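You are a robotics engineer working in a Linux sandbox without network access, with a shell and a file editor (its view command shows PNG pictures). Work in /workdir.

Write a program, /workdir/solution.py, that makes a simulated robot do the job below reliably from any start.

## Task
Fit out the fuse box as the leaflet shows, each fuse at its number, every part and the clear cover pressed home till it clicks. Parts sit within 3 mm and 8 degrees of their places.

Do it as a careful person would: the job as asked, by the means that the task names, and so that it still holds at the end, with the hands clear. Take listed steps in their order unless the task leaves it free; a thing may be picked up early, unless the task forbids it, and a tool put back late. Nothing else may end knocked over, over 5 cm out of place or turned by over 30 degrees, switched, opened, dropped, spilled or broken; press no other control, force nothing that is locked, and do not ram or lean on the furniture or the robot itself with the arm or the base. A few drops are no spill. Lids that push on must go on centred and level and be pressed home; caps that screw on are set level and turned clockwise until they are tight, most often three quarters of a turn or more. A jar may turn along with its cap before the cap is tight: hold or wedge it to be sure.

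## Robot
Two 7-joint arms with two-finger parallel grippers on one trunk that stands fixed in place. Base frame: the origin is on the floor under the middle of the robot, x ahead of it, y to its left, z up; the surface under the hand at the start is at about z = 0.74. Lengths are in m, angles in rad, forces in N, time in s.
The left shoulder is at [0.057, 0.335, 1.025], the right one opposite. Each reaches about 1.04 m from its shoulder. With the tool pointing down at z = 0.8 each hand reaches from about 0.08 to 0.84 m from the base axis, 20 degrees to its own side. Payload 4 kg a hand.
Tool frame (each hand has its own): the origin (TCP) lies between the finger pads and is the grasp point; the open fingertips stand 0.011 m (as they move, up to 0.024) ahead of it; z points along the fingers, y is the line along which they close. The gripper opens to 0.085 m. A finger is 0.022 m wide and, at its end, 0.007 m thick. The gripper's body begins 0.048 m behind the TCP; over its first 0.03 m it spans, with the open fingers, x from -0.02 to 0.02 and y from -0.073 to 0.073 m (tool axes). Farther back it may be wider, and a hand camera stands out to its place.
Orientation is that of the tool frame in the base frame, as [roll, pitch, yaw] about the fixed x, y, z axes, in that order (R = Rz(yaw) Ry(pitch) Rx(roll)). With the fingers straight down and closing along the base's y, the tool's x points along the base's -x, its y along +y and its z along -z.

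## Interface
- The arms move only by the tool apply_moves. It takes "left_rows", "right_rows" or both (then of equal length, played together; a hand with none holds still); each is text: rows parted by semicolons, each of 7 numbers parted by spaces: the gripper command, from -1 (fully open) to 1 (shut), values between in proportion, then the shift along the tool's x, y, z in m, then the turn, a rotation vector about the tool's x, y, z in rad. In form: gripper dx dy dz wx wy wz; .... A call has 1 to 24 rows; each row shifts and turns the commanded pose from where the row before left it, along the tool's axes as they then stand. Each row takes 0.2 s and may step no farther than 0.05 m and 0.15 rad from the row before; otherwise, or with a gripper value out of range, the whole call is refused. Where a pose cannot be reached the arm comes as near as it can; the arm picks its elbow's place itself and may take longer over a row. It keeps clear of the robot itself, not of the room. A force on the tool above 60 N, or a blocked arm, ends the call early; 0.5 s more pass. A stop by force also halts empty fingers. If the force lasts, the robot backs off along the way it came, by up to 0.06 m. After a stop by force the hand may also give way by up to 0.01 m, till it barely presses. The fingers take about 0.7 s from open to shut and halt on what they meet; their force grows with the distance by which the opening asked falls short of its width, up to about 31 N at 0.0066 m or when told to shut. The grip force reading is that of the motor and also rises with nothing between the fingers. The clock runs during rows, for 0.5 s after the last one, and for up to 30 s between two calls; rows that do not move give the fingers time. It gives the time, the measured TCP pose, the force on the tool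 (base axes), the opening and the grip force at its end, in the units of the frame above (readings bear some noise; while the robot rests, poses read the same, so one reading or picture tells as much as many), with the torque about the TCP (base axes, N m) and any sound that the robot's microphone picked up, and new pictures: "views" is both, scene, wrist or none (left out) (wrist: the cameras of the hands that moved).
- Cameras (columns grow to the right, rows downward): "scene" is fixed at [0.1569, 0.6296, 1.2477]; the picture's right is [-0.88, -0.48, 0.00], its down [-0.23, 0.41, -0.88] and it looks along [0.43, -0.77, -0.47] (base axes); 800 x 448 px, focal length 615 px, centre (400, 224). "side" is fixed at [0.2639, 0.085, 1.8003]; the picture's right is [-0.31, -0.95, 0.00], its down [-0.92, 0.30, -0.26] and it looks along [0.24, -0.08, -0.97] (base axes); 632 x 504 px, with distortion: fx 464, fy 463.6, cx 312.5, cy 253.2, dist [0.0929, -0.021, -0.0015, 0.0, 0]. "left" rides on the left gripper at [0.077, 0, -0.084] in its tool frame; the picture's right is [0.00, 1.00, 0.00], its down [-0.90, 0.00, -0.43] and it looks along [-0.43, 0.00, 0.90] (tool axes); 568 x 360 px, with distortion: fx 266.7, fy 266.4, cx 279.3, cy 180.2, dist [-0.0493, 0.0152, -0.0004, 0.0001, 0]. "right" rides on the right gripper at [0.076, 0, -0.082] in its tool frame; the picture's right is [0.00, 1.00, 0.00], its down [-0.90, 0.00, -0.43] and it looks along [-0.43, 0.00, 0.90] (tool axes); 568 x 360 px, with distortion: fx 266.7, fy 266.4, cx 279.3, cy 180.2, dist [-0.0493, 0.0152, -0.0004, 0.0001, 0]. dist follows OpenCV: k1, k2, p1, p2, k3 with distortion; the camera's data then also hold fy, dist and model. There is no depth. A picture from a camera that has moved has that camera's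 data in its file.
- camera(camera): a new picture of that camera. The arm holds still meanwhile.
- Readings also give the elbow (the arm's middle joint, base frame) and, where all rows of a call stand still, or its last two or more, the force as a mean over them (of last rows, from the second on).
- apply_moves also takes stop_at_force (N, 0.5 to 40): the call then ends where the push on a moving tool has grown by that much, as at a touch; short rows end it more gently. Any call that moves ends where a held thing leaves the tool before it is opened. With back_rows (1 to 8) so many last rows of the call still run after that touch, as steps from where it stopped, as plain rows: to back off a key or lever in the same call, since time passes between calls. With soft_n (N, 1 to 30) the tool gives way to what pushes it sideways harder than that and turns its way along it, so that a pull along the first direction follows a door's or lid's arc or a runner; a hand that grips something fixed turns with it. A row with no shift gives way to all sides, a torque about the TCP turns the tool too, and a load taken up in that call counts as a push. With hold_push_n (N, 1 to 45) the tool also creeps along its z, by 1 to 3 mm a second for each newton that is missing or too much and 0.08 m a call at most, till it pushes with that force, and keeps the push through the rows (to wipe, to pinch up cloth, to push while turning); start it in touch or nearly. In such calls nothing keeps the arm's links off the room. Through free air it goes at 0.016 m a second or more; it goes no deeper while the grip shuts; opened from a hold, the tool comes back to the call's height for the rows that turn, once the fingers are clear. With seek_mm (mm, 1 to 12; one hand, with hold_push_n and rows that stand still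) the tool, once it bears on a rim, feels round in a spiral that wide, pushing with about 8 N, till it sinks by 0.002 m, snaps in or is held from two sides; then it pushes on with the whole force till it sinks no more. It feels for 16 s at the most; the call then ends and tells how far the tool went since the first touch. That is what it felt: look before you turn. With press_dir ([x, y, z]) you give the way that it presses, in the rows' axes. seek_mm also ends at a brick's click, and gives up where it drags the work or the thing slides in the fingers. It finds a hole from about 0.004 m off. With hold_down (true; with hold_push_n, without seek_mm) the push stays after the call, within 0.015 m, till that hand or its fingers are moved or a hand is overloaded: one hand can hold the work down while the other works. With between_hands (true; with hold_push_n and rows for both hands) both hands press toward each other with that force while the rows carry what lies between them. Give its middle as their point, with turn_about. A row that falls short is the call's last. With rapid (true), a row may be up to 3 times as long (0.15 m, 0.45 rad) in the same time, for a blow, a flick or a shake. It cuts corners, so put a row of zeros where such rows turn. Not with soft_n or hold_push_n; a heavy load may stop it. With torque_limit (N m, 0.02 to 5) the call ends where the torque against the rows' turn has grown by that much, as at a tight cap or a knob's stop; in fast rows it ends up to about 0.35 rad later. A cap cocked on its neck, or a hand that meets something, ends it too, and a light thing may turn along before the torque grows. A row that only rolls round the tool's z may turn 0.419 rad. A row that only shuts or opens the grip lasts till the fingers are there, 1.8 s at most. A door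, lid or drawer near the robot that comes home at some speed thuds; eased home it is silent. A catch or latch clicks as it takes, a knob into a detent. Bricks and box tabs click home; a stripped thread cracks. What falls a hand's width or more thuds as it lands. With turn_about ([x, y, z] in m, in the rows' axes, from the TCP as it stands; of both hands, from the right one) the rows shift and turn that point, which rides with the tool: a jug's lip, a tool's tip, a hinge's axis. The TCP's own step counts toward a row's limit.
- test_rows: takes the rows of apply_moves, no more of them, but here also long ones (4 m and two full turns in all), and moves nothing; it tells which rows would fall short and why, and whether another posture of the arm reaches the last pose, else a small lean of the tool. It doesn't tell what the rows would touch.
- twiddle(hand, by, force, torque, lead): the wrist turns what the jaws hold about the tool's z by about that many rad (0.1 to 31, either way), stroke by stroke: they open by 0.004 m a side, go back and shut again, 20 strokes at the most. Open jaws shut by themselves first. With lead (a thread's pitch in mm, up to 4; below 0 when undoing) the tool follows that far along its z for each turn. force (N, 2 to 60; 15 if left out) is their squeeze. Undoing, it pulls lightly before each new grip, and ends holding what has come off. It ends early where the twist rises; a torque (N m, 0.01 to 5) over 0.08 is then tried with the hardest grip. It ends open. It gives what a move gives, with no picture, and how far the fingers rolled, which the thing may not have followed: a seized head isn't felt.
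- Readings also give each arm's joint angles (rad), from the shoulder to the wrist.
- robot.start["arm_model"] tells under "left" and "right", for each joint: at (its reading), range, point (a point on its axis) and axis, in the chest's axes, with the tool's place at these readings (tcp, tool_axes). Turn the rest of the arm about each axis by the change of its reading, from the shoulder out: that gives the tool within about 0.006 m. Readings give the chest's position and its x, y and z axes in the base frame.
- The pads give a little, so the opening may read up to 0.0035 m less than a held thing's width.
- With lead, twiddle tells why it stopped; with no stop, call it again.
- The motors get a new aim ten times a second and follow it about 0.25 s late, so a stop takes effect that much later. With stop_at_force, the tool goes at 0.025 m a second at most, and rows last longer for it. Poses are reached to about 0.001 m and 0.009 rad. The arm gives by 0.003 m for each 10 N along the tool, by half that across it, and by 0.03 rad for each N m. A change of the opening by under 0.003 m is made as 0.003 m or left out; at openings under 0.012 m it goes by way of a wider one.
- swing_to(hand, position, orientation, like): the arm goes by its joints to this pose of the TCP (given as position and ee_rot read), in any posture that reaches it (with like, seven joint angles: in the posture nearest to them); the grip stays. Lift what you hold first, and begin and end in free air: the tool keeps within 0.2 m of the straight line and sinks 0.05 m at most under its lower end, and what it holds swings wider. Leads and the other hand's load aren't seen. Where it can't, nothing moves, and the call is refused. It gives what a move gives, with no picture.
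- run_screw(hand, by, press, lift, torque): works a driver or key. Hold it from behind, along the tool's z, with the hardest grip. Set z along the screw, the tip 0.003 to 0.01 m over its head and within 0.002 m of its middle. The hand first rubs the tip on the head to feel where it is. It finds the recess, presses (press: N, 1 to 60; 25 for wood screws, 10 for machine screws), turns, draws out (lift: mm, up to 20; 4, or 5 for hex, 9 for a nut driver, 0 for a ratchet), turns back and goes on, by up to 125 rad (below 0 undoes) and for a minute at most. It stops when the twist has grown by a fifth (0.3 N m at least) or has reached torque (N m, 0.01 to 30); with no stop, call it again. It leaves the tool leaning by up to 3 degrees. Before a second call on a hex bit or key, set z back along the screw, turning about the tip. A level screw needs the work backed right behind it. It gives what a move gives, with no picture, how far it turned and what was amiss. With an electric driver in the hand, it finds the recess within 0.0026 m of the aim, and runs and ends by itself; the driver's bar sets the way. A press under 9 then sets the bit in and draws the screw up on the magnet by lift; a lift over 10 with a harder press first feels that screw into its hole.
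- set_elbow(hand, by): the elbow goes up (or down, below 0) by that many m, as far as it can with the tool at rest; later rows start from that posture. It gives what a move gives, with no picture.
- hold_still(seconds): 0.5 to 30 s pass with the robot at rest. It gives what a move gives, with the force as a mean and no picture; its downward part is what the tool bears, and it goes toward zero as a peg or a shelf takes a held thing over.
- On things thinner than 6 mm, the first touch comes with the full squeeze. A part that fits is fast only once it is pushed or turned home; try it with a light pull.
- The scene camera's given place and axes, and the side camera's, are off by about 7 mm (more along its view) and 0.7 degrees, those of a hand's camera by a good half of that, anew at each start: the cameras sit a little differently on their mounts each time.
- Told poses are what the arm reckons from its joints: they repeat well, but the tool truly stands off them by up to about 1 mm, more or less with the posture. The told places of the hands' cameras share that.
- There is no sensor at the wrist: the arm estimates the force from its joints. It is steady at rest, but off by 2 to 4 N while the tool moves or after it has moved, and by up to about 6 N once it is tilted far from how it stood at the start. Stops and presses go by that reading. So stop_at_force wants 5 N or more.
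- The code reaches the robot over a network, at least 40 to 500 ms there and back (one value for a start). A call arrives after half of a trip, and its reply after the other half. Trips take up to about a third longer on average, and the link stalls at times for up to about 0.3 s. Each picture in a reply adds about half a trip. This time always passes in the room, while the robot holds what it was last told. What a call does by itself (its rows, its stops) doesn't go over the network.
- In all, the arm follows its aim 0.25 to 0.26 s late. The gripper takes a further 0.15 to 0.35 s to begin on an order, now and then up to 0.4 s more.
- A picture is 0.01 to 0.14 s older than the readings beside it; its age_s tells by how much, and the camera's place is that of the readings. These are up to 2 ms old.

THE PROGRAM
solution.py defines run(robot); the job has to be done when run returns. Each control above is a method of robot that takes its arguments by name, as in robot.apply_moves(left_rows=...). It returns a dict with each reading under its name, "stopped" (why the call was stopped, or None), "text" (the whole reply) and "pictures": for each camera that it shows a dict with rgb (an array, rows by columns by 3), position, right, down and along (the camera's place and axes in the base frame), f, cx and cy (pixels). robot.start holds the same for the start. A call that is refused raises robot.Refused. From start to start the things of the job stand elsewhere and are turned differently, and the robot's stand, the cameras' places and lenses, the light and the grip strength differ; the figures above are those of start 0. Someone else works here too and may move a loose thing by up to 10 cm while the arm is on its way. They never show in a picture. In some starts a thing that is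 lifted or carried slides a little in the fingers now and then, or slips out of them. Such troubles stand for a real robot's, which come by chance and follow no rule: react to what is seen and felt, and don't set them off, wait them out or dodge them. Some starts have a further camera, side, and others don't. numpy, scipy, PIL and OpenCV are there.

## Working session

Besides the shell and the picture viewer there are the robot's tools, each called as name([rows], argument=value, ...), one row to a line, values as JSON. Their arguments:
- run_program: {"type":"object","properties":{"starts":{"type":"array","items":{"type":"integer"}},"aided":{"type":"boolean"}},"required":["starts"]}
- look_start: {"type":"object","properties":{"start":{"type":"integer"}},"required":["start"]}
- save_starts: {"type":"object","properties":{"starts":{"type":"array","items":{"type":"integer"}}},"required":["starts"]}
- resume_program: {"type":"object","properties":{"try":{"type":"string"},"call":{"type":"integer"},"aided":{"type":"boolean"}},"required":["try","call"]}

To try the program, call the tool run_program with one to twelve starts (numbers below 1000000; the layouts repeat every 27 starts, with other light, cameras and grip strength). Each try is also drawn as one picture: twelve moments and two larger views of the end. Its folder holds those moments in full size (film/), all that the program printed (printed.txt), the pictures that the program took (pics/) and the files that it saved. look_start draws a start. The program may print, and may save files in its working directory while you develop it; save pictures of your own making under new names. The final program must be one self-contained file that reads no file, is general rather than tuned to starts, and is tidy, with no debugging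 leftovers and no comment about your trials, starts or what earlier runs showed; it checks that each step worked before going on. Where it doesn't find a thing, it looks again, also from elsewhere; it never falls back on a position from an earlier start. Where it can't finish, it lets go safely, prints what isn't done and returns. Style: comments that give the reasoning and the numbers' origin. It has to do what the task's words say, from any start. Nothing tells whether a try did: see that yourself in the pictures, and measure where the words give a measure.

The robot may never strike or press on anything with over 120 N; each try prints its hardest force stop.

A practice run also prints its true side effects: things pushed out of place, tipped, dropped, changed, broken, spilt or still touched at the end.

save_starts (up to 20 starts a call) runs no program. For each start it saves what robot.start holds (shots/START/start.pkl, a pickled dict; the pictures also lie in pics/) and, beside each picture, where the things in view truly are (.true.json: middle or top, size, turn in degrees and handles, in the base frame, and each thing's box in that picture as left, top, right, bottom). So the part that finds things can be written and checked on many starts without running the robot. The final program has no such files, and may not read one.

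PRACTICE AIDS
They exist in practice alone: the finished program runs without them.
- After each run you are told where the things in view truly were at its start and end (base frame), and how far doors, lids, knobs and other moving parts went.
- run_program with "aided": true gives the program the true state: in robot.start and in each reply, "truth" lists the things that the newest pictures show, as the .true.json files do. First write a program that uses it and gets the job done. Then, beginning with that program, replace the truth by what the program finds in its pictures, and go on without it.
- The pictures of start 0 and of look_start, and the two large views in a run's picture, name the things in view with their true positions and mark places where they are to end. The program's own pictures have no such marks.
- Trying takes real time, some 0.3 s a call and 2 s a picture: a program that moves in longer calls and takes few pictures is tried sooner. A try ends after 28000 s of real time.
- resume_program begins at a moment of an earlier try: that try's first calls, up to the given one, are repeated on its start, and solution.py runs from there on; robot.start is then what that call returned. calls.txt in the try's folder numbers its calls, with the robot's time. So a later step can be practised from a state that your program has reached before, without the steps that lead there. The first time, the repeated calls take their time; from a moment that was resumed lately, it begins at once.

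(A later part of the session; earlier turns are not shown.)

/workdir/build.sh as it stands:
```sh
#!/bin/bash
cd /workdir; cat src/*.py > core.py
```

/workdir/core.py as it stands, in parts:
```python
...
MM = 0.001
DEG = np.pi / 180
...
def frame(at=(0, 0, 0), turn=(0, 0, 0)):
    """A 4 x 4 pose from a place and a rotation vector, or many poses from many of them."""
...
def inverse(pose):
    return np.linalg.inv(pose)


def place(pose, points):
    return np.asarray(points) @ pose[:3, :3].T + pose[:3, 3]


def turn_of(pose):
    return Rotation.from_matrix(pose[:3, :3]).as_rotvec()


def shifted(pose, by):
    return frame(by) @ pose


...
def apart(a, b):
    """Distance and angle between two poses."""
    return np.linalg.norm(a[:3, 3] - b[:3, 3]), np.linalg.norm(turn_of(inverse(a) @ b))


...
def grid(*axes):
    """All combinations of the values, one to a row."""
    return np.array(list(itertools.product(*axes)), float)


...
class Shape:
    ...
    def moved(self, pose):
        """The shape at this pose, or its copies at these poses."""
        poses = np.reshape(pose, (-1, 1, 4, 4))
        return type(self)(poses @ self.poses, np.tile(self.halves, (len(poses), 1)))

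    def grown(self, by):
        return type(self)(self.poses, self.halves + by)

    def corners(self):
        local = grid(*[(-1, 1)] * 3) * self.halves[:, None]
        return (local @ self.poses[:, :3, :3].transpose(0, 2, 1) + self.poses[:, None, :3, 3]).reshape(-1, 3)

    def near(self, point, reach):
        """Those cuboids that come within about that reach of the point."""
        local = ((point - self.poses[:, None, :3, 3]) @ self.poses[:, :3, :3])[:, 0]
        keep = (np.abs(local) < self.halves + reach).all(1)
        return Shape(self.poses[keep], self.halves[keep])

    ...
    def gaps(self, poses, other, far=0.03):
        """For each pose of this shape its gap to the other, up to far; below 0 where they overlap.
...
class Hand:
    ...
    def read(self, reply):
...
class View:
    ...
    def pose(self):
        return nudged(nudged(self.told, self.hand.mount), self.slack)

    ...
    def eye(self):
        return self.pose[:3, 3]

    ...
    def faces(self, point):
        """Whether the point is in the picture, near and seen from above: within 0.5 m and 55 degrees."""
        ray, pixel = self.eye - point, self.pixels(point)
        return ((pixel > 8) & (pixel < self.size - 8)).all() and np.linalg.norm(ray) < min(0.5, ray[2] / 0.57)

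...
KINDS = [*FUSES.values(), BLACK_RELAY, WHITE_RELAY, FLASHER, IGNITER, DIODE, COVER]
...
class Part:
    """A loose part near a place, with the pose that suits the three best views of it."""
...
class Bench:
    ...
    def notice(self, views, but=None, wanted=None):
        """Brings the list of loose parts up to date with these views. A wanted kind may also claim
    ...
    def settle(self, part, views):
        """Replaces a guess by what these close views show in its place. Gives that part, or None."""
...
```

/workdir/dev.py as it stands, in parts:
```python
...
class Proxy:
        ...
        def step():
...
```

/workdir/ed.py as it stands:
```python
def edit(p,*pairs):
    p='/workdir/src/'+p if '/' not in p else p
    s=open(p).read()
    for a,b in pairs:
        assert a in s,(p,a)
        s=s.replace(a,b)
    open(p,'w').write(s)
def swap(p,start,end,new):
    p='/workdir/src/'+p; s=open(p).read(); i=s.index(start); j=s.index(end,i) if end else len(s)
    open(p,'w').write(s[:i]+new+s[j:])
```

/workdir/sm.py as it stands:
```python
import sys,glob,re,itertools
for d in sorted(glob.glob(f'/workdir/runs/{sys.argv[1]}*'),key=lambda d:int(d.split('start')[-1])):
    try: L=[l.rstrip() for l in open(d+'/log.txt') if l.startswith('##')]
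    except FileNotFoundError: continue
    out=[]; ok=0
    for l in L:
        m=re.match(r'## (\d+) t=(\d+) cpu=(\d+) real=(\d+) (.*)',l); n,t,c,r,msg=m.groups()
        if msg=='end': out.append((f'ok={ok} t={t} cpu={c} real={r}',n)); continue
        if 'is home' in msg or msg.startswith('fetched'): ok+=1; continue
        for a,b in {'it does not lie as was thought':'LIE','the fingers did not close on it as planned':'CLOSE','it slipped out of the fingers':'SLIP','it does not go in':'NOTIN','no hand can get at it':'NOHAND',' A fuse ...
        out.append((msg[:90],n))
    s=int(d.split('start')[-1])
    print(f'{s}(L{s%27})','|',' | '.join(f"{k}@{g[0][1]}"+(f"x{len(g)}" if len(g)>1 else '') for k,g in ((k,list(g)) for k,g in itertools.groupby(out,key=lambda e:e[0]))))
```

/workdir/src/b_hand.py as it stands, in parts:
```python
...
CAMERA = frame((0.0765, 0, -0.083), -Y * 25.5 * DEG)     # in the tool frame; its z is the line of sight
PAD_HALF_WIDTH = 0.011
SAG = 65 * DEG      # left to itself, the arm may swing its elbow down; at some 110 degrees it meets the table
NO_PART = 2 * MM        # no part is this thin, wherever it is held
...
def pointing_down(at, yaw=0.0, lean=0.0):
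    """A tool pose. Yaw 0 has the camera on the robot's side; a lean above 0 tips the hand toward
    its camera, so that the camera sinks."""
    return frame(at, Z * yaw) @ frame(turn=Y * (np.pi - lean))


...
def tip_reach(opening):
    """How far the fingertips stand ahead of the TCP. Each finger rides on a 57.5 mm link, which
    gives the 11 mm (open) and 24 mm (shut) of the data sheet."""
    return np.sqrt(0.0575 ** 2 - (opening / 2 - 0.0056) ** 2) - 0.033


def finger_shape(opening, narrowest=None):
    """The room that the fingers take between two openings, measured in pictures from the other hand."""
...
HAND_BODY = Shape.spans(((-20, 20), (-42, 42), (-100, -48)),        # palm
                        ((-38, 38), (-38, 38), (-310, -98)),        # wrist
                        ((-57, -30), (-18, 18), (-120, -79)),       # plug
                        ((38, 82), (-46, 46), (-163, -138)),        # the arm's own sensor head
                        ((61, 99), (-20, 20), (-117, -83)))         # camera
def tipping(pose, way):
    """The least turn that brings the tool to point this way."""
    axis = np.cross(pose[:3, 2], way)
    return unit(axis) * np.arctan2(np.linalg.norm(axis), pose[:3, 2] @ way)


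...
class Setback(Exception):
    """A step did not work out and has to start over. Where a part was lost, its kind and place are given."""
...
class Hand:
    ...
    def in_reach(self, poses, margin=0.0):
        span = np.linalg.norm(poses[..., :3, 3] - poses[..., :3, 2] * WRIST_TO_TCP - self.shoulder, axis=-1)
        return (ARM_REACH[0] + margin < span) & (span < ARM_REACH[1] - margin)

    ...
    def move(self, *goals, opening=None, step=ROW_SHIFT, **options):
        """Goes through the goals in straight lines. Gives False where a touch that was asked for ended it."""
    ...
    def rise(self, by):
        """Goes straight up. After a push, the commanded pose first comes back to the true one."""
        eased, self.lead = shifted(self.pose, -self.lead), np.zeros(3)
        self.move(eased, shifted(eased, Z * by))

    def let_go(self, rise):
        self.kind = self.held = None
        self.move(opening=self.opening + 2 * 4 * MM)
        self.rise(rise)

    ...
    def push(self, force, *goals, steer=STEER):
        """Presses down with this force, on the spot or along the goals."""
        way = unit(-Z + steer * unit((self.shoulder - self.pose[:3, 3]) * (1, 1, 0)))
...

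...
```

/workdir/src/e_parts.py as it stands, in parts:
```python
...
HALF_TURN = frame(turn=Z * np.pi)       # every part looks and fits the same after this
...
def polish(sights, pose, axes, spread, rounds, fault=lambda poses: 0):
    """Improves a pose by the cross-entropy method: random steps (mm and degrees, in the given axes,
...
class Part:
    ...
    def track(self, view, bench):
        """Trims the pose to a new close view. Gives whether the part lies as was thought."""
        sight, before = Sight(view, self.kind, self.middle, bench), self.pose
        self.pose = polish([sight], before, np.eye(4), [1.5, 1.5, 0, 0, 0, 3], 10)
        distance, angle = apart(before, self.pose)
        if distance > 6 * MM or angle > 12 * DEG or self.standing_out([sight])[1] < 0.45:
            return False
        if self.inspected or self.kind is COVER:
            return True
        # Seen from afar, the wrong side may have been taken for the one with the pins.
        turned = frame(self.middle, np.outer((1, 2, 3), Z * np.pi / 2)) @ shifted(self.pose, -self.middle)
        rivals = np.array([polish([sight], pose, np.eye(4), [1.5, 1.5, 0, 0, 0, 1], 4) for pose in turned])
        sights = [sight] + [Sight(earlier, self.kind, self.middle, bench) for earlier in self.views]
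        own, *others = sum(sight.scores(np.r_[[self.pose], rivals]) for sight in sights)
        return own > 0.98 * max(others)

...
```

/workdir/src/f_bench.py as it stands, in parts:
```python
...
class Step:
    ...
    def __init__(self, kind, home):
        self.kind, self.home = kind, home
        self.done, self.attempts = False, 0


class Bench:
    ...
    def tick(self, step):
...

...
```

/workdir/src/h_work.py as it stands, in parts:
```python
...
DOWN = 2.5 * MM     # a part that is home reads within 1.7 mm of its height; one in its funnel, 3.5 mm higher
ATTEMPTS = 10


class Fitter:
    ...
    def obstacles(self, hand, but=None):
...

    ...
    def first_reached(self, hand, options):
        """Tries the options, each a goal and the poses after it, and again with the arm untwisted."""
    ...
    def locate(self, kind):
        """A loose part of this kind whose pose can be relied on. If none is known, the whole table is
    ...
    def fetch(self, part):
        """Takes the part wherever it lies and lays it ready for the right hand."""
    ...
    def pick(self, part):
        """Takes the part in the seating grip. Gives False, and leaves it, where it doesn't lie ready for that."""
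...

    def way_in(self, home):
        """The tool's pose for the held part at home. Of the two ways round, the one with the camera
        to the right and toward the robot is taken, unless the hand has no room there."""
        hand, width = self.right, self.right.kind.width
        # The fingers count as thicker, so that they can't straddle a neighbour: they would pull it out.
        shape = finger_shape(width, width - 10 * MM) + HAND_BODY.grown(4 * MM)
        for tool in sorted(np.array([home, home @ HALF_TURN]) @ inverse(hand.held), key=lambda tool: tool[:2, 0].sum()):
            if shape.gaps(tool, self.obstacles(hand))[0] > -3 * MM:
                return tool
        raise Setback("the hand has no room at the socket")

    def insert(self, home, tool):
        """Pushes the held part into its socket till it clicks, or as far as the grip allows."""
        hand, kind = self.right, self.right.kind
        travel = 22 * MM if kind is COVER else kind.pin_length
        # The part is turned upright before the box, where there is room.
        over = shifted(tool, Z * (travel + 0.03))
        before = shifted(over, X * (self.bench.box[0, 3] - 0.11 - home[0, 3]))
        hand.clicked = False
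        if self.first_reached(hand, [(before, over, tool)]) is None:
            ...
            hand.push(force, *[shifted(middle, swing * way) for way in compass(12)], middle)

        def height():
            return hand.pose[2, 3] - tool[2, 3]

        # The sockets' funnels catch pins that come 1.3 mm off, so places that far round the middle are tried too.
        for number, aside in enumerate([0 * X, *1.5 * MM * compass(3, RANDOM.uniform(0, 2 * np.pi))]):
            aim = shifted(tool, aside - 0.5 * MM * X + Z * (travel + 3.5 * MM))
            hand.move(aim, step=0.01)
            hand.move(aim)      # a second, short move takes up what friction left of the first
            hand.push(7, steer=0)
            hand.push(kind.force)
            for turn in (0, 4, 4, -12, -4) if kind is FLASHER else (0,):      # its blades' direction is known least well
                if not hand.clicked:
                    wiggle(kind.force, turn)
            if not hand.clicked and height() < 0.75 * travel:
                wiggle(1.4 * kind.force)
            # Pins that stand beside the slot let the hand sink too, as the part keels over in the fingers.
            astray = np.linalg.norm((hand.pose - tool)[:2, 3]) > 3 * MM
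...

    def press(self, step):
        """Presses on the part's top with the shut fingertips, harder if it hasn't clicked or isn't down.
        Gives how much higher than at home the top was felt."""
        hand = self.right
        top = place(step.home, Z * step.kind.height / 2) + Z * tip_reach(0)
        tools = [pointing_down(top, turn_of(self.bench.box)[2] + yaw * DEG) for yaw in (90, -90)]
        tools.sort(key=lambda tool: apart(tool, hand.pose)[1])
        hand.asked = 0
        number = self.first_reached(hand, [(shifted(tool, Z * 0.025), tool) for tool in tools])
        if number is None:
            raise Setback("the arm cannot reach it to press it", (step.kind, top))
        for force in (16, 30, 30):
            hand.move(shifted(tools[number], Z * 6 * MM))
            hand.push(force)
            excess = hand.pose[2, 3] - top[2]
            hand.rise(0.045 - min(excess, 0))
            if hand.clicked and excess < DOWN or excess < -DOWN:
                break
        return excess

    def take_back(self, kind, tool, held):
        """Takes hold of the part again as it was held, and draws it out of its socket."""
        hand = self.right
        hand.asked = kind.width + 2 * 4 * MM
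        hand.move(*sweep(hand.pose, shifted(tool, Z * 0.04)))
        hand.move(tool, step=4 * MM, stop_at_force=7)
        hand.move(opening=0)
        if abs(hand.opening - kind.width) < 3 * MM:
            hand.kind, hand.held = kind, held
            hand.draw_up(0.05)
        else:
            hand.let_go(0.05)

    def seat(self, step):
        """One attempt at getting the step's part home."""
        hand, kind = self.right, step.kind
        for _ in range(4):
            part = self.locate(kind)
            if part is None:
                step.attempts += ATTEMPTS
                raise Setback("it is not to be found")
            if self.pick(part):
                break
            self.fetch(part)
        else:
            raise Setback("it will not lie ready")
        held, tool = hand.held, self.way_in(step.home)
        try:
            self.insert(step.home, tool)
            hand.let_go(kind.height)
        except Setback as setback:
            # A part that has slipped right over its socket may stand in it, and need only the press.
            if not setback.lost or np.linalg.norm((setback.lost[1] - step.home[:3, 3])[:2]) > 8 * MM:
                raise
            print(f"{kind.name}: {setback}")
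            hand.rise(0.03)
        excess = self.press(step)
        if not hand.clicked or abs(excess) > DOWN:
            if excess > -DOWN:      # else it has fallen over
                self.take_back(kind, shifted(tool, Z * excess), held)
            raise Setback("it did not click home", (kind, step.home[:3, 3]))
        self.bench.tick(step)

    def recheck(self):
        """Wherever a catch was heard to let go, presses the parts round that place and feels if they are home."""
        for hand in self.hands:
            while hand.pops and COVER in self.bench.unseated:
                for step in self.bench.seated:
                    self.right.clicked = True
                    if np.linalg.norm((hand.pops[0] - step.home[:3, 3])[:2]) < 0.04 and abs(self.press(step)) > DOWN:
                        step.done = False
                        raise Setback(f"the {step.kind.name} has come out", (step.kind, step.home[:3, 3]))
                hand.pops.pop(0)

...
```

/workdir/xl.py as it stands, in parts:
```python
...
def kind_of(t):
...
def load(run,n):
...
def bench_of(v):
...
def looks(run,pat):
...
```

View /workdir/tmp/a.png

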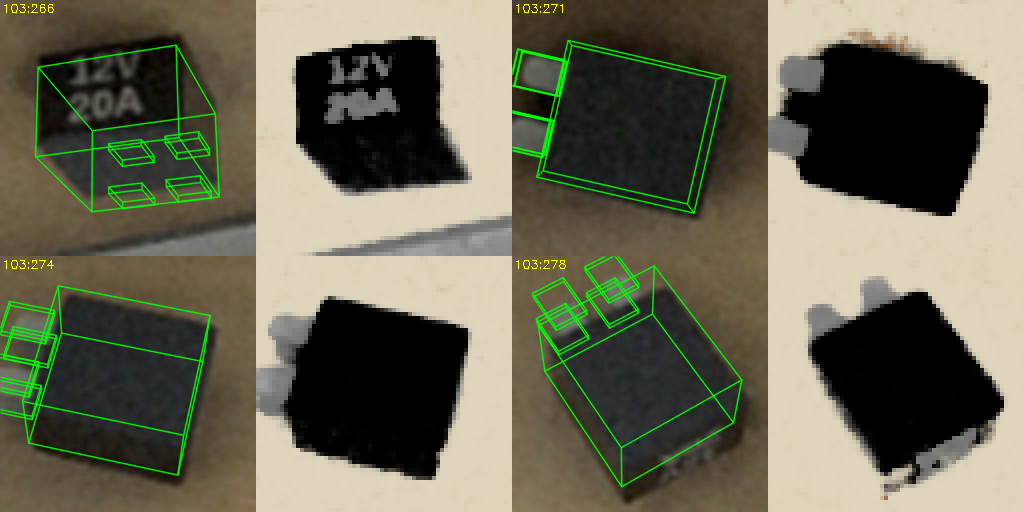

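```bash
cd /workdir; cat ed.py; cat > tmp/e1.py <<'E'
import sys; sys.path.insert(0,'/workdir')
from ed import *
edit('src/e_parts.py',
('''        self.pose = polish([sight], before, np.eye(4), [1.5, 1.5, 0, 0, 0, 3], 10)
''','''        # One view may be too flat to tell the heading, so a heading that came from three close ones stays.
        self.pose = polish([sight], before, np.eye(4), [1.5, 1.5, 0, 0, 0, 0 if self.inspected else 3], 10)
'''))
edit('src/f_bench.py',
('''        self.done, self.attempts = False, 0
''','''        self.done, self.attempts = False, 0
        self.grip = None        # while a part is left in the socket unchecked: the tool's pose, and the part's in it
'''))
swap('src/h_work.py','    def way_in(','    def insert(','''    def way_in(self, home):
        """The tool's pose for the held part at home. Of the two ways round, the one with the camera
        to the right and toward the robot is taken, unless the hand has no room there."""
        hand, kind = self.right, self.right.kind
        # The fingers count as thicker, so that they can't straddle a neighbour: they would pull it out.
        shape = finger_shape(kind.width, kind.width - 10 * MM) + HAND_BODY.grown(4 * MM)
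        tools = sorted(np.array([home, home @ HALF_TURN]) @ inverse(hand.held), key=lambda tool: tool[:2, 0].sum())
        tips = place(home, -Z * (kind.height / 2 + kind.pin_length))
        # At the end of its reach the hand leans up to a fifth less, and the part goes in tilted by as much.
        for tool, share in itertools.product(tools, (0, 0.1, 0.2)):
            tool = frame(tips, tipping(tool, -Z) * share) @ shifted(tool, -tips)
            if hand.in_reach(tool, 3 * MM) and shape.gaps(tool, self.obstacles(hand))[0] > -3 * MM:
                return tool
        raise Setback("the hand has no room at the socket")

''')
swap('src/h_work.py','    def press(','    def take_back(','''    def press(self, step):
        """Presses on the part's top with the shut fingertips, harder if it hasn't clicked or isn't down.
        Gives how much higher than at home the top was felt."""
        hand, top, tools = self.right, place(step.home, Z * step.kind.height / 2), []
        yaws = sorted((90, -90), key=lambda yaw: apart(pointing_down(top, yaw * DEG), hand.pose)[1])
        for lean, yaw in grid((0, 12, 24), yaws):       # for far sockets the hand leans toward the robot
            tool = frame(turn=-Y * lean * DEG) @ pointing_down((0, 0, 0), turn_of(self.bench.box)[2] + yaw * DEG)
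            edges = place(tool, grid([0], (-TIP_THICKNESS, TIP_THICKNESS), [tip_reach(0)]))
            tools.append(shifted(tool, top - edges[edges[:, 2] < edges[:, 2].min() + MM].mean(0)))
        tools = [tool for tool in tools if hand.in_reach(tool, 5 * MM)]
        hand.asked = 0
        number = self.first_reached(hand, [(shifted(tool, Z * 0.025), tool) for tool in tools])
        if number is None:
            raise Setback("the arm cannot reach it to press it")
        for force in (16, 30, 30):
            hand.move(shifted(tools[number], Z * 6 * MM))
            hand.push(force)
            excess = hand.pose[2, 3] - tools[number][2, 3]
            hand.rise(0.045 - min(excess, 0))
            if hand.clicked and excess < DOWN or excess < GONE:
                break
        return excess

''')
swap('src/h_work.py','    def seat(','    def recheck(','''    def put_in(self, step):
        """Brings the step's part to its socket and leaves it there."""
        hand, kind = self.right, step.kind
        for _ in range(4):
            part = self.locate(kind)
            if part is None:
                step.attempts += ATTEMPTS
                raise Setback("it is not to be found")
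            if self.pick(part):
                break
            self.fetch(part)
        else:
            raise Setback("it will not lie ready")
        tool, held = self.way_in(step.home), hand.held
        try:
            self.insert(step.home, tool)
        except Setback as setback:
            # A part that has slipped right over its socket may stand in it, and need only the press.
            if setback.lost and np.linalg.norm((setback.lost[1] - step.home[:3, 3])[:2]) < 8 * MM:
                step.grip = tool, held
            raise
        step.grip = tool, held
        hand.let_go(kind.height)

    def seat(self, step):
        """One attempt at getting the step's part home."""
        if step.grip is None:
            self.put_in(step)
        excess = self.press(step)
        (tool, held), step.grip = step.grip, None
        if not (self.right.clicked and GONE < excess < DOWN):
            if excess > GONE:
                self.take_back(step.kind, shifted(tool, Z * excess), held)
            raise Setback("it did not click home", (step.kind, step.home[:3, 3]))
        self.bench.tick(step)

''')
edit('src/h_work.py',
('''ATTEMPTS = 10
''','''GONE = -4.5 * MM    # a part that has fallen over is at least 6 mm lower
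ATTEMPTS = 10
'''),
('''                    if np.linalg.norm((hand.pops[0] - step.home[:3, 3])[:2]) < 0.04 and abs(self.press(step)) > DOWN:
''','''                    if np.linalg.norm((hand.pops[0] - step.home[:3, 3])[:2]) < 0.04 and not GONE < self.press(step) < DOWN:
'''),
('''            hand.move(aim, step=0.01)
            hand.move(aim)      # a second, short move takes up what friction left of the first
''','''            if not hand.move(aim, step=0.01, stop_at_force=10) and height() > travel + 6 * MM:
                hand.rise(0.02)
                hand.move(before)
                raise Setback("something lies on the socket")
            hand.move(aim)      # a second, short move takes up what friction left of the first
'''))
edit('src/b_hand.py',('PAD_HALF_WIDTH = 0.011\n','PAD_HALF_WIDTH, TIP_THICKNESS = 0.011, 0.007\n'))
E
python tmp/e1.py; ./build.sh; python -c "import core"
```

```text
def edit(p,*pairs):
    p='/workdir/src/'+p if '/' not in p else p
    s=open(p).read()
    for a,b in pairs:
        assert a in s,(p,a)
        s=s.replace(a,b)
    open(p,'w').write(s)
def swap(p,start,end,new):
    p='/workdir/src/'+p; s=open(p).read(); i=s.index(start); j=s.index(end,i) if end else len(s)
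    open(p,'w').write(s[:i]+new+s[j:])Traceback (most recent call last):
  File "/workdir/tmp/e1.py", line 13, in <module>
    swap('src/h_work.py','    def way_in(','    def insert(','''    def way_in(self, home):
    ~~~~^^^^^^^^^^^^^^^^^^^^^^^^^^^^^^^^^^^^^^^^^^^^^^^^^^^^^^^^^^^^^^^^^^^^^^^^^^^^^^^^^^^
            """The tool's pose for the held part at home. Of the two ways round, the one with the camera
            ^^^^^^^^^^^^^^^^^^^^^^^^^^^^^^^^^^^^^^^^^^^^^^^^^^^^^^^^^^^^^^^^^^^^^^^^^^^^^^^^^^^^^^^^^^^^
    ...<12 lines>...
    
    
    ''')
    ^^^^
  File "/workdir/ed.py", line 9, in swap
    p='/workdir/src/'+p; s=open(p).read(); i=s.index(start); j=s.index(end,i) if end else len(s)
                           ~~~~^^^
FileNotFoundError: [Errno 2] No such file or directory: '/workdir/src/src/h_work.py'
```

```bash
cd /workdir; sed -i "s#p='/workdir/src/'+p; s=open#p='/workdir/src/'+p if '/' not in p else p; s=open#" ed.py; python - <<'E'
s=open('/workdir/tmp/e1.py').read()
i=s.index("edit('src/e_parts.py'"); j=s.index("swap('src/h_work.py','    def way_in(")
exec(s[:i]+s[j:])
E
./build.sh; python -c "import core"; grep -n "self.grip = None" src/*.py; grep -n "0 if self.inspected" src/*.py
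```

```text
src/f_bench.py:20:        self.grip = None        # while a part is left in the socket unchecked: the tool's pose, and the part's in it
src/e_parts.py:206:        self.pose = polish([sight], before, np.eye(4), [1.5, 1.5, 0, 0, 0, 0 if self.inspected else 3], 10)
```

```bash
cd /workdir; python sm.py 035 | cut -c1-1500
```

```text
81(L0) | black relay: SLIP@143 | DROP black relay [-9.2 55.6 39.5]@179 | black relay: dropped on purpose@204 | DROP white relay [68.  20.5 17.9]@315 | white relay: dropped on purpose@317 | white relay: LIE@369 | white relay: the right arm refused: it found no way there; nothing moved@405 | white relay: LIE@417 | white relay: the right arm refused: it found no way there; nothing moved@449 | white relay: LIE@524 | DROP flasher [ 19.7 -94.7  41.5]@680 | flasher: dropped on purpose@682 | igniter: LIE@966 | diode: NOTIN@1050 | DROP blue 15 [-27.5  40.1  35.8]@1180 | blue 15: dropped on purpose@1182 | DROP blue 15 [-29.2  39.5  36.8]@1220 | blue 15: dropped on purpose@1222 | blue 15: SLIP@1283 | yellow 20: SLIP@1491 | DROP yellow 20 [-0.4 -8.3 14.3]@1532 | yellow 20: dropped on purpose@1534 | yellow 20: SLIP@1565 | red 10: the right arm refused: it found no way there; nothing moved@1624 | blue 15: NOTIN@1786x2 | Traceback (most recent call last):@1894 | ok=14 t=3002 cpu=166 real=4886@1894
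84(L3) | DROP black relay [59.  55.1 38.6]@142 | black relay: dropped on purpose@155 | white relay: LIE@244x2 | black relay: SLIP@416 | flasher: SLIP@525 | igniter: LIE@808 | DROP igniter [  27.9 -146.6   47.9]@838 | igniter: dropped on purpose@840 | igniter: LIE@902x7 | igniter: CLOSE@1045 | DROP diode [ -9.  -97.7  37.6]@1082 | diode: dropped on purpose@1084 | diode: CLOSE@1127 | blue 15: SLIP@1267 | DROP blue 15 [-22.4  39.7  37.5]@1317 | blue 15: dropped on purpose@1319 | DROP red 10 [-5.6 23.9 36.7]@1422 | red 10: dropped on purpose@1424 | DROP orange 5 [-18.7   7.7  36.3]@1512 | orange 5: dropped on purpose@1514 | red 10: LIE@1632x6 | Traceback (most recent call last):@2120 | ok=10 t=3001 cpu=314 real=5170@2120
86(L5) | black relay: SLIP@133 | black relay: the right arm refused: it found no way there; nothing moved@175 | DROP black relay [-12.6  56.3  39.4]@197 | black relay: dropped on purpose@223 | white relay: SLIP@363 | white relay: LIE@392 | white relay: the right arm refused: it found no way there; nothing moved@426 | white relay: SLIP@428 | DROP igniter [  -4.9 -146.1   48.3]@782 | igniter: dropped on purpose@784 | igniter: NOTIN@858 | igniter: LIE@872 | DROP diode [ -6.5 -98.1  38.5]@949 | diode: dropped on purpose@951 | diode: LIE@1008x3 | green 30: SLIP@1271 | DROP blue 15 [ 0.1 40.2 15. ]@1375 | blue 15: dropped on purpose@1377 | DROP yellow 20 [-20.3  -9.3  35.8]@1586 | yellow 20: dropped on purpose@1588 | red 10: SLIP@1703 | red 10: the right arm refused: it found no way there; nothing moved@1744x2 | DROP purple 3 [-21.6 -40.1  36.6]@1851 | purple 3: dropped on purpose@1853 | purple 3: the right arm refused: it found no way there; nothing moved@1895x2 | blue 15: CLOSE@1984 | Traceback (most recent call last):@2277 | ok=15 t=3001 cpu=199 real=5101@2277
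92(L11) | DROP black relay [-23.4  55.5  38.5]@152 | black relay: dropped on purpose@164 | white relay: SLIP@245 | white relay: LIE@271x19 | DROP flasher [  1.9 -94.1  41.1]@817 | flasher: dropped on purpose@819 | flasher: MET@970x3 | flasher: CLOSE@1042 | flasher: LIE@1060x2 | flasher: CLOSE@1117 | flasher: LIE@1139 | flasher: MET@1166 | igniter: LIE@1194 | DROP igniter [  26.4 -147.1   47.5]@1226 | igniter: dropped on purpose@1228 | DROP green 30 [-30.   54.8  37.1]@1379 | green 30: dropped on purpose@1381 | DROP red 10 [-29.   23.6  36.4]@1569 | red 10: dropped on purpose@1571 | red 10: SLIP@1587 | DROP orange 5 [-23.2   7.7  37. ]@1701 | orange 5: dropped on purpose@1703 | orange 5: CLOSE@1735x3 | purple 3: SLIP@2065 | Traceback (most recent call last):@2091 | ok=10 t=3004 cpu=312 real=4924@2091
93(L12) | DROP black relay [67.8 56.2 17.9]@145 | black relay: dropped on purpose@170 | black relay: NOTIN@246 | black relay: the right row 4 (right hand): the arm was blocked (upper arm on something out@251 | black relay: the right row 2 (right hand): the arm was blocked (upper arm on something out@254 | black relay: the right row 1 (right hand): the arm was blocked; the commanded pose is now @258 | black relay: the right row 1 (right hand): the arm was blocked (upper arm on something out@262x2 | black relay: the right row 1 (right hand): the arm was blocked; the commanded pose is now @270 | black relay: the right row 1 (right hand): the arm was blocked (upper arm on something out@274x2 | white relay: the right row 1 (right hand): the arm was blocked (upper arm on something out@282 | white relay: the right row 1 (right hand): the arm was blocked; the commanded pose is now @285 | white relay: the right row 1 (right hand): the arm was blocked (upper arm on something out@289 |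 white relay: the right row 1 (right hand): the arm was blocked; the commanded pose is now @293 | white relay: the right row 1 (right hand): the arm was blocked (upper arm on something out@297x2 | white relay: the right row 1 (right hand): the arm was blocked; the commanded pose is now @305 | white relay: the right row 1 (right hand): the arm was blocked (upper arm on something out@309x3 | white relay: the right row 2 (right hand): the arm was blocked (upper arm on something out@321 | white relay: the righ
94(L13) | DROP black relay [46.7 56.5 39.1]@161 | black relay: dropped on purpose@187 | DROP white relay [-26.2  19.1  38.6]@327 | white relay: dropped on purpose@329 | DROP white relay [-4.  21.1 39.6]@376 | white relay: dropped on purpose@378 | Traceback (most recent call last):@453 | ok=1 t=688 cpu=93 real=1144@453
96(L15) | DROP black relay [41.7 55.  38.3]@148 | black relay: dropped on purpose@169 | white relay: LIE@265x2 | black relay: LIE@382x2 | igniter: LIE@596 | DROP diode [-14.1 -97.1  39.7]@687 | diode: dropped on purpose@689 | green 30: CLOSE@785 | DROP blue 15 [-9.8 40.1 36.9]@893 | blue 15: dropped on purpose@895 | DROP blue 15 [-1.9 39.2 37.3]@957 | blue 15: dropped on purpose@959 | red 10: NOTIN@1098 | DROP yellow 20 [ 0.3 -8.5 15.1]@1249 | yellow 20: dropped on purpose@1251 | yellow 20: SLIP@1284 | red 10: SLIP@1365x2 | cover: SLIP@1616 | DROP cover [ 0.3 -0.4 44.7]@1668 | cover: dropped on purpose@1670 | Traceback (most recent call last):@1735 | ok=15 t=2401 cpu=158 real=4308@1735
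97(L16) | DROP black relay [12.2 55.3 39.5]@147 | black relay: dropped on purpose@168 | black relay: NOTIN@247 | white relay: LIE@317 | white relay: the right arm refused: it found no way there; nothing moved@358 | white relay: LIE@370 | DROP white relay [65.3 19.9 38.7]@400 | white relay: dropped on purpose@402 | white relay: the right arm refused: it found no way there; nothing moved@444 | white relay: LIE@456 | white relay: the right arm refused: it found no way there; nothing moved@492 | white relay: LIE@504 | white relay: the right arm refused: it found no way there; nothing moved@537 | white relay: LIE@549 | DROP diode [ -7.9 -97.7  38.8]@954 | diode: dropped on purpose@956 | green 30: the right arm refused: it found no way there; nothing moved@1171 | blue 15: the right arm refused: it found no way there; nothing moved@1245 | DROP red 10 [-28.9  23.8  36.4]@1318 | red 10: dropped on purpose@1320 | red 10: NOTIN@1395 | DROP orange 5 [-9.7  8.1 37.3]@1462 | orange 5: dropped on purpose@1464 | orange 5: NOTIN@1530x5 | Traceback (most recent call last):@1777 | ok=8 t=3000 cpu=176 real=5291@1777
98(L17) | DROP black relay [67.7 56.2 17.7]@146 | black relay: dropped on purpose@173 | white relay: the right arm refused: it found no way there; nothing moved@291 | white relay: LIE@303 | DROP white relay [-1.8 19.7 38.8]@334 | white relay: dropped on purpose@336 | white relay: LIE@437 | igniter: LIE@642 | DROP green 30 [-19.8  56.4  36.8]@794 | green 30: dropped on purpose@796 | blue 15: the right arm refused: it found no way there; nothing moved@857 | DROP red 10 [-28.4  23.6  36.5]@945 | red 10: dropped on purpose@947 | red 10: NOTIN@1023 | DROP orange 5 [-19.    7.9  36.4]@1125 | orange 5: dropped on purpose@1127 | purple 3: NOTIN@1416 | blue 15: the right arm refused: it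 found no way there; nothing moved@1461 | blue 15: NOTIN@1529 | blue 15: it has shifted in the fingers@1577x5 | blue 15: LIE@1689 | blue 15: it has shifted in the fingers@1727 | Traceback (most recent call last):@1769 | ok=14 t=3002 cpu=138 real=5369@1769
99(L18) | DROP black relay [25.7 55.8 39.2]@146 | black relay: dropped on purpose@166 | black relay: the right arm refused: it found no way there; nothing moved@361 | igniter: LIE@695 | DROP igniter [  34.  -147.6   48.2]@725 | igniter: dropped on purpose@727 | igniter: it will not lie ready@861x7 | Traceback (most recent call last):@1712 | ok=4 t=3001 cpu=222 real=4395@1712
100(L19) | DROP black relay [67.8 56.  39.3]@177 | black relay: dropped on purpose@197 | white relay: SLIP@319 | white relay: LIE@349x2 | igniter: LIE@691 | DROP igniter [ -27.  -146.8   47.2]@724 | igniter: dropped on purpose@726 | igniter: LIE@755 | green 30: SLIP@866 | DROP green 30 [ 0.1 56.2 15.8]@910 | green 30: dropped on purpose@912 | blue 15: CLOSE@1047 | DROP red 10 [ 0.5 22.8 37.3]@1155 | red 10: dropped on purpose@1157 | DROP orange 5 [-25.4   8.3  36.5]@1302 | orange 5: dropped on purpose@1304 | blue 15: SLIP@1547 | blue 15: LIE@1566 | blue 15: NOTIN@1651 | DROP cover [-1.1  0.3 22. ]@1730 | cover: dropped on purpose@1732 | Traceback (most recent call last):@1781 | ok=15 t=2883 cpu=157 real=4629@1781
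102(L21) | DROP black relay [28.6 56.1 38.9]@158 | black relay: dropped on purpose@185 | white relay: CLOSE@281 | white relay: LIE@324 | DROP white relay [68.1 20.2 38.3]@355 | white relay: dropped on purpose@357 | white relay: LIE@417 | white relay: the right arm refused: it found no way there; nothing moved@452 | white relay: LIE@463 | DROP flasher [ 14.8 -94.   41.2]@849 | flasher: dropped on purpose@851 | igniter: LIE@1157 | green 30: NOTIN@1337x2 | DROP blue 15 [-1.1 39.4 36.4]@1467 | blue 15: dropped on purpose@1469 | blue 15: MET@1498x3 | blue 15: LIE@1555 | blue 15: MET@1574x5 | DROP orange 5 [ 0.   7.5 15.7]@1747 | orange 5: dropped on purpose@1749 | orange 5: CLOSE@1781 | orange 5: MET@1807x5 | yellow 20: the right arm refused: it found no way there; nothing moved@2009 | red 10: the right arm refused: it found no way there; nothing moved@2067 | Traceback (most recent call last):@2101 | ok=9 t=3000 cpu=254 real=4830@2101
```

```bash
cd /workdir; cat > tmp/b1.py <<'E'
import sys; sys.path.insert(0,'/workdir')
from xl import *
import re
def things(v):
    T=v.d['truth']; return T['things'] if isinstance(T,dict) else T
def tk(t):
    try: return kind_of(t)
    except StopIteration: return None
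def events():
    for d in sorted(glob.glob('/workdir/runs/035_*')):
        run=os.path.basename(d); L=open(d+'/log.txt').read().split('\n')
        looks_=[(int(l.split()[0]),l.split()[1]) for l in L if re.match(r'\d+ \S* ?look',l)]
        for l in L:
            m=re.match(r'## (\d+) .*real=\d+ (.*): (dropped on purpose|it slipped)',l)
            if m:
                n=int(m.group(1)); kind=next(k for k in KINDS if k.name==m.group(2))
                yield run,n,kind,[(a,w) for a,w in looks_ if a>n],m.group(3)[0]
if __name__=='__main__':
  for run,n,kind,ls,how in events():
    if not ls: continue
    best=None
    for a,w in ls[:3]:
        v=load(run,a); B=bench_of(v)
        for t in things(v):
            if tk(t) is kind:
                c=np.array(t['centre'])
                if any(np.linalg.norm(c-s.home[:3,3])<.007 for s in B.seated) or any(np.linalg.norm(c-p.middle)<.012 and p.kind is kind for p in bench_of(load(run,ls[0][0])).loose): continue
                loc=place(inverse(B.box),c)*1e3; dd=np.linalg.norm(loc[:2]-(30,-30))
                if best is None or dd<best[0]: best=dd,loc,t.get('tilt'),t.get('yaw')
    on=best and -45<best[1][0]<115 and -195<best[1][1]<112
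    if on or how=='d': print(run[9:],n,how,kind.name,best and (best[1].round(),best[2],best[3]),'ON' if on else '')
E
python tmp/b1.py
```

```text
100 197 d black relay (array([68., 57., 18.]), 3, -90.0) ON
100 726 d igniter (array([-99., -93., -19.]), 90, 20.0) 
100 912 d green 30 A fuse (array([31., 64.,  3.]), 88, -78.0) ON
100 1157 d red 10 A fuse (array([35., 35.,  3.]), 88, -71.0) ON
100 1304 d orange 5 A fuse (array([-24.,   5.,  -4.]), 88, -90.0) ON
100 1732 d cover None 
102 185 d black relay (array([28., 55., 10.]), 0, -90.0) ON
102 357 d white relay (array([68., 21., 18.]), 0, -90.0) ON
102 851 d flasher (array([ 30., -61.,   7.]), 91, -43.0) ON
102 1469 d blue 15 A fuse (array([50., 42.,  3.]), 180, -120.0) ON
102 1749 d orange 5 A fuse (array([3., 5., 4.]), 88, -158.0) ON
81 204 d black relay (array([-167.,   55.,  -14.]), 180, -90.0) 
81 317 d white relay (array([68., 19., 19.]), 0, -90.0) ON
81 682 d flasher (array([ 35., -86.,  12.]), 69, 55.0) ON
81 1182 d blue 15 A fuse (array([-80.,  27., -27.]), 88, 175.0) 
81 1222 d blue 15 A fuse (array([ 18., 195., -20.]), 88, 167.0) 
81 1534 d yellow 20 A fuse (array([ 6., -8.,  5.]), 88, -116.0) ON
84 155 d black relay (array([193., 132., -24.]), 90, -125.0) 
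84 840 d igniter (array([  84., -145.,   20.]), 90, -89.0) ON
84 1084 d diode (array([  20., -111.,    0.]), 99, 176.0) ON
84 1319 d blue 15 A fuse (array([-92.,  64., -26.]), 98, 20.0) 
84 1424 d red 10 A fuse (array([38., 21.,  3.]), 180, -87.0) ON
84 1514 d orange 5 A fuse (array([-111.,    6.,  -21.]), 88, -88.0) 
86 223 d black relay (array([-133.,   81.,  -14.]), 180, -105.0) 
86 784 d igniter (array([ -56., -288.,   -7.]), 180, 21.0) 
86 951 d diode (array([  30., -102.,    6.]), 180, 114.0) ON
86 1377 d blue 15 A fuse (array([-6., 42.,  5.]), 88, -89.0) ON
86 1588 d yellow 20 A fuse (array([-87.,  -7., -20.]), 180, -91.0) 
86 1853 d purple 3 A fuse (array([-64.,  -7., -27.]), 88, 74.0) 
92 164 d black relay (array([ 45., 134., -23.]), 90, 43.0) 
92 819 d flasher (array([-157.,  -24.,  -16.]), 91, 164.0) 
92 1228 d igniter (array([  20., -258.,   -7.]), 180, 45.0) 
92 1381 d green 30 A fuse (array([-149., -115.,  -27.]), 88, -91.0) 
92 1571 d red 10 A fuse (array([-137.,   16.,  -20.]), 88, -158.0) 
92 1703 d orange 5 A fuse (array([-23.,  12.,  -3.]), 88, -90.0) ON
93 170 d black relay (array([68., 56., 18.]), 0, -90.0) ON
93 950 d blue 15 A fuse (array([-89., -58., -21.]), 88, -92.0) 
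93 1007 d blue 15 A fuse (array([-83., -43., -28.]), 88, -6.0) 
94 187 d black relay (array([23., 34.,  4.]), 100, -177.0) ON
94 329 d white relay (array([-27.,  19.,  11.]), 0, -90.0) ON
94 378 d white relay (array([-27.,  19.,  11.]), 0, -90.0) ON
96 169 d black relay (array([42., 55., 10.]), 0, -90.0) ON
96 689 d diode (array([-149., -114.,  -19.]), 180, -88.0) 
96 895 d blue 15 A fuse (array([-7., 45.,  8.]), 37, -92.0) ON
96 959 d blue 15 A fuse (array([ 5., 43.,  4.]), 88, 3.0) ON
96 1251 d yellow 20 A fuse (array([41., -1.,  3.]), 180, 69.0) ON
96 1670 d cover (array([-0.,  0.,  8.]), 0, -90.0) ON
97 168 d black relay (array([40., 57.,  9.]), 180, -88.0) ON
97 402 d white relay (array([171.,   0., -24.]), 90, -50.0) 
97 956 d diode (array([  -4., -183.,  -14.]), 90, 76.0) ON
97 1320 d red 10 A fuse (array([ 2., 14.,  4.]), 88, -96.0) ON
97 1464 d orange 5 A fuse (array([-163.,  -59.,  -28.]), 88, -164.0) 
98 173 d black relay (array([69., 55., 18.]), 0, -90.0) ON
98 336 d white relay (array([-133.,  -31.,  -15.]), 180, -136.0) 
98 796 d green 30 A fuse (array([-89.,  44., -28.]), 88, 117.0) 
98 947 d red 10 A fuse (array([-28.,  26.,  -4.]), 88, -87.0) ON
98 1127 d orange 5 A fuse (array([-193.,    3.,  -21.]), 180, -87.0) 
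99 166 d black relay (array([26., 56., 11.]), 0, -90.0) ON
99 727 d igniter (array([  33., -107.,   20.]), 40, 16.0) ON
```

```bash
cd /workdir; cat > tmp/b2.py <<'E'
import sys; sys.path.insert(0,'/workdir'); sys.path.insert(0,'/workdir/tmp')
from b1 import *
from multiprocessing import Pool
cv2.setNumThreads(1)
def cases():
    C=[]
    for run,n,kind,ls,how in events():
        if not ls or how!='d': continue
        v0=load(run,ls[0][0]); B=bench_of(v0); best=None
        for a,w in ls[:3]:
            v=load(run,a)
            for t in things(v):
                if tk(t) is kind:
                    c=np.array(t['centre'])
                    if any(np.linalg.norm(c-s.home[:3,3])<.007 and s.kind is kind for s in B.seated) or any(np.linalg.norm(c-p.middle)<.012 and p.kind is kind for p in B.loose): continue
                    dd=np.linalg.norm(place(inverse(B.box),c)[:2]-(.03,-.03))
                    if best is None or dd<best[0]: best=dd,t
        if not best: continue
        t=best[1]; c=np.array(t['centre']); sv=[];iv=[]
        L=looks(run,'')
        for a in [a for a in L if n-30<a<n+260]:
            v=load(run,a); q=[u for u in things(v) if tk(u) is kind and np.linalg.norm(u['centre']-c)<.002]
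            if not q or v.kind or not v.faces(c): continue
            d=np.linalg.norm(v.eye-c); w=v.d['where']
            (iv if d<.215 and ('inspect' in w or a<n) else sv if 'survey' in w else []).append(a)
        C.append(dict(run=run,n=n,kind=KINDS.index(kind),t=t,sv=sv[:3],iv=iv[:3],on=bool(PLATE.grown(np.array([.008,.008,1])).moved(B.box).near(c,0).poses.size)))
    return C
def desc(p,t):
    c=np.array(t['centre']); C=p.shape().corners(); e=ctr(p)-c
    tilt=np.arccos(p.pose[2,2].clip(-1,1))/DEG; yaw=np.arctan2(p.pose[1,0],p.pose[0,0])/DEG
    return f"{p.kind.name.split()[0]} e{np.round(e*1e3).astype(int)} tilt {tilt:.0f}/{t['tilt']} yaw {((yaw-t['yaw']+90)%180-90):.0f} q{p.quality:.2f}"
def one(c):
    kind=KINDS[c['kind']]; t=c['t']; at=np.array(t['centre']); out=[]; guess=None
    def fresh(v):
        B=bench_of(v); B.loose=[p for p in B.loose if np.linalg.norm(p.middle-at)>.03]; return B
    for a in c['sv']:
        v=load(c['run'],a); B=fresh(v); B.notice([v],wanted=kind); P=[p for p in B.loose if p.kind is kind and np.linalg.norm(p.middle-at)<.6*kind.radius+.008]
        out.append(f"{P[0].quality:.2f}" if P else '--'); guess=guess or (P and P[0])
    s=f"{c['run'][9:]}:{c['n']} {kind.name[:9]} {'ON ' if c['on'] else 'off'} {place(inverse(bench_of(load(c['run'],(c['sv']+c['iv'])[0])).box),at).round(3)*1e3 if c['sv']+c['iv'] else ''} seen {' '.join(out)}"
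    if c['iv']:
        vs=[load(c['run'],a) for a in c['iv']]; B=fresh(vs[0])
        if not guess: guess=Part(kind,at+(.003,.003,0),vs[:1],B)
        B.loose.append(guess); p=B.settle(guess,vs); s+=' | '+(desc(p,t) if p else 'None')
    return s
if __name__=='__main__':
    if not os.path.exists('/workdir/tmp/cases.pkl'): pickle.dump(cases(),open('/workdir/tmp/cases.pkl','wb'))
    C=pickle.load(open('/workdir/tmp/cases.pkl','rb')); pat=sys.argv[1] if len(sys.argv)>1 else ''
    C=[c for c in C if re.search(pat,f"{c['run'][9:]}:{c['n']} {KINDS[c['kind']].name} {'ON' if c['on'] else 'off'}")]
    with Pool(2) as P:
        for s in P.imap(one,sorted(C,key=lambda c:(c['kind']>5)*c['kind']*2+(not c['on']))): print(s,flush=True)
E
export OMP_NUM_THREADS=1 OPENBLAS_NUM_THREADS=1; time python tmp/b2.py
```

```text
Traceback (most recent call last):
  File "/workdir/tmp/b2.py", line 46, in <module>
    if not os.path.exists('/workdir/tmp/cases.pkl'): pickle.dump(cases(),open('/workdir/tmp/cases.pkl','wb'))
                                                                 ~~~~~^^
  File "/workdir/tmp/b2.py", line 20, in cases
    L=looks(run,'')
  File "/workdir/xl.py", line 72, in looks
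    return [int(l.split()[0]) for l in open(glob.glob(f'/workdir/runs/{run}*/log.txt')[0]) if re.search(pat+r'\S* look',l)]
            ~~~^^^^^^^^^^^^^^
ValueError: invalid literal for int() with base 10: 'return'

real	0m2.976s
user	0m1.991s
sys	0m0.373s
```

```bash
cd /workdir; sed -i "s/if re.search(pat+r'\\\\S\* look',l)\]/if l[0].isdigit() and re.search(pat+r'\\\\S* look',l)]/" xl.py; grep -n "l\[0\].isdigit" xl.py | cut -c1-60; rm -f tmp/cases.pkl; export OMP_NUM_THREADS=1 OPENBLAS_NUM_THREADS=1; time python tmp/b2.py
```

```text
72:    return [int(l.split()[0]) for l in open(glob.glob(f'/
100:912 green 30  ON  [31. 64.  3.] seen 0.95 | green e[-1 -2 -1] tilt 90/88 yaw 49 q0.89
100:1157 red 10 A  ON  [35. 35.  3.] seen 0.94 | red e[-1 -1  0] tilt 89/88 yaw -25 q0.89
100:1304 orange 5  ON  [-24.   5.  -4.] seen 0.79 | orange e[ 0 -1 -1] tilt 90/88 yaw 90 q0.79
102:1469 blue 15 A ON  [50. 42.  3.] seen 0.86 | blue e[0 0 1] tilt 171/180 yaw -86 q0.78
102:1749 orange 5  ON  [3. 5. 4.] seen 0.70 | orange e[ 0 -1 -1] tilt 90/88 yaw 86 q0.74
81:1534 yellow 20 ON  [ 6. -8.  5.] seen 0.92 | yellow e[ 0  0 -2] tilt 90/88 yaw 89 q0.88
84:1424 red 10 A  ON  [38. 21.  3.] seen 0.89 | red e[ 0  0 -8] tilt 0/180 yaw 89 q0.91
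86:1377 blue 15 A ON  [-6. 42.  5.] seen 0.93 | blue e[ 0  2 -2] tilt 90/88 yaw -89 q0.93
92:1703 orange 5  ON  [-23.  12.  -3.] seen 0.73 | orange e[ 1  0 -2] tilt 91/88 yaw 89 q0.75
96:895 blue 15 A ON  [-7. 45.  8.] seen 0.90 | blue e[1 0 0] tilt 43/37 yaw 80 q0.81
96:959 blue 15 A ON  [ 5. 43.  4.] seen 0.92 | blue e[ 0  0 -1] tilt 90/88 yaw -88 q0.86
96:1251 yellow 20 ON  [41. -1.  3.] seen 0.79 | yellow e[1 1 0] tilt 175/180 yaw 90 q0.84
97:1320 red 10 A  ON   seen 
98:947 red 10 A  ON  [-28.  26.  -4.] seen 0.93 0.93 0.81 | red e[ 0  0 -1] tilt 90/88 yaw 89 q0.97
81:1182 blue 15 A off [-80.  27. -27.] seen 0.90
81:1222 blue 15 A off [ 18. 195. -20.] seen 0.59 | blue e[0 1 0] tilt 90/88 yaw 49 q0.71
84:1319 blue 15 A off [-92.  64. -26.] seen 0.90 | blue e[-1  0 -2] tilt 90/98 yaw 59 q0.86
84:1514 orange 5  off [-111.    6.  -21.] seen 0.55 | orange e[0 0 0] tilt 90/88 yaw 45 q0.79
86:1588 yellow 20 off [-87.  -7. -20.] seen -- 0.65 | yellow e[-1  0  0] tilt 180/180 yaw 90 q0.82
86:1853 purple 3  off [-64.  -7. -27.] seen 0.89
92:1381 green 30  off [-149. -115.  -27.] seen  | green e[-1 -2  0] tilt 90/88 yaw -89 q0.90
92:1571 red 10 A  off [-137.   16.  -20.] seen 0.67 0.69
93:950 blue 15 A off [-89. -58. -21.] seen 0.69 | blue e[0 0 0] tilt 90/88 yaw 46 q0.73
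93:1007 blue 15 A off [-83. -43. -28.] seen 0.89
97:1464 orange 5  off [-163.  -59.  -28.] seen 0.85
98:796 green 30  off [-89.  44. -28.] seen 0.88
98:1127 orange 5  off [-193.    3.  -21.] seen -- -- 0.77 | orange e[0 0 0] tilt 180/180 yaw -90 q0.74
100:197 black rel ON  [68. 57. 18.] seen -- -- -- | None
102:185 black rel ON  [28. 55. 10.] seen -- -- -- | None
93:170 black rel ON  [68. 56. 18.] seen -- -- -- | None
94:187 black rel ON  [23. 34.  4.] seen -- -- -- | None
96:169 black rel ON  [42. 55. 10.] seen -- -- -- | None
97:168 black rel ON  [40. 57.  9.] seen  | None
98:173 black rel ON  [69. 55. 18.] seen -- -- -- | None
99:166 black rel ON  [26. 56. 11.] seen -- -- -- | None
81:204 black rel off [-167.   55.  -14.] seen 0.71 | black e[0 0 1] tilt 180/180 yaw 90 q0.85
84:155 black rel off [193. 132. -24.] seen 0.84 | black e[0 0 1] tilt 90/90 yaw -89 q0.96
86:223 black rel off [-133.   81.  -14.] seen 0.75 | black e[0 1 1] tilt 180/180 yaw -88 q0.88
92:164 black rel off [ 45. 134. -23.] seen 0.84 | black e[0 0 1] tilt 90/90 yaw 72 q0.97
102:357 white rel ON  [68. 21. 18.] seen -- -- --
81:317 white rel ON  [68. 19. 19.] seen -- -- --
94:329 white rel ON  [-27.  19.  11.] seen 0.55 -- -- | None
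94:378 white rel ON  [-27.  19.  11.] seen -- -- -- | None
97:402 white rel off [171.   0. -24.] seen 0.77
98:336 white rel off [-133.  -31.  -15.] seen 0.64 | white e[-2  0  1] tilt 180/180 yaw 90 q0.69
102:851 flasher ON  [ 30. -61.   7.] seen -- -- --
81:682 flasher ON  [ 35. -86.  12.] seen -- -- --
92:819 flasher off [-157.  -24.  -16.] seen 0.76 0.74 0.72 | flasher e[0 0 0] tilt 87/91 yaw 16 q0.77
84:840 igniter ON  [  84. -145.   20.] seen 0.77 | igniter e[-1  0 -1] tilt 90/90 yaw 44 q0.78
99:727 igniter ON  [  33. -107.   20.] seen 0.85 | igniter e[ 0  0 -2] tilt 40/40 yaw 90 q0.84
100:726 igniter off [-99. -93. -19.] seen 0.89
86:784 igniter off [ -56. -288.   -7.] seen -- 0.62 | igniter e[-1  1  0] tilt 179/180 yaw 89 q0.77
92:1228 igniter off [  20. -258.   -7.] seen 0.63 | igniter e[ 1 -1 -1] tilt 180/180 yaw 89 q0.77
84:1084 diode ON  [  20. -111.    0.] seen 0.89 | diode e[-1  0 -1] tilt 101/99 yaw -89 q0.90
86:951 diode ON  [  30. -102.    6.] seen -- -- -- | diode e[-1  1  1] tilt 172/180 yaw -81 q0.57
97:956 diode ON  [  -4. -183.  -14.] seen 0.93 0.85 -- | diode e[ 0 -1  0] tilt 52/90 yaw 62 q0.87
96:689 diode off [-149. -114.  -19.] seen 0.65 | diode e[0 0 0] tilt 180/180 yaw 88 q0.73
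100:1732 cover ON  [0. 1. 8.] seen -- -- --
96:1670 cover ON  [-0.  0.  8.] seen -- -- --
real	2m55.022s
user	5m20.518s
sys	0m5.047s
```

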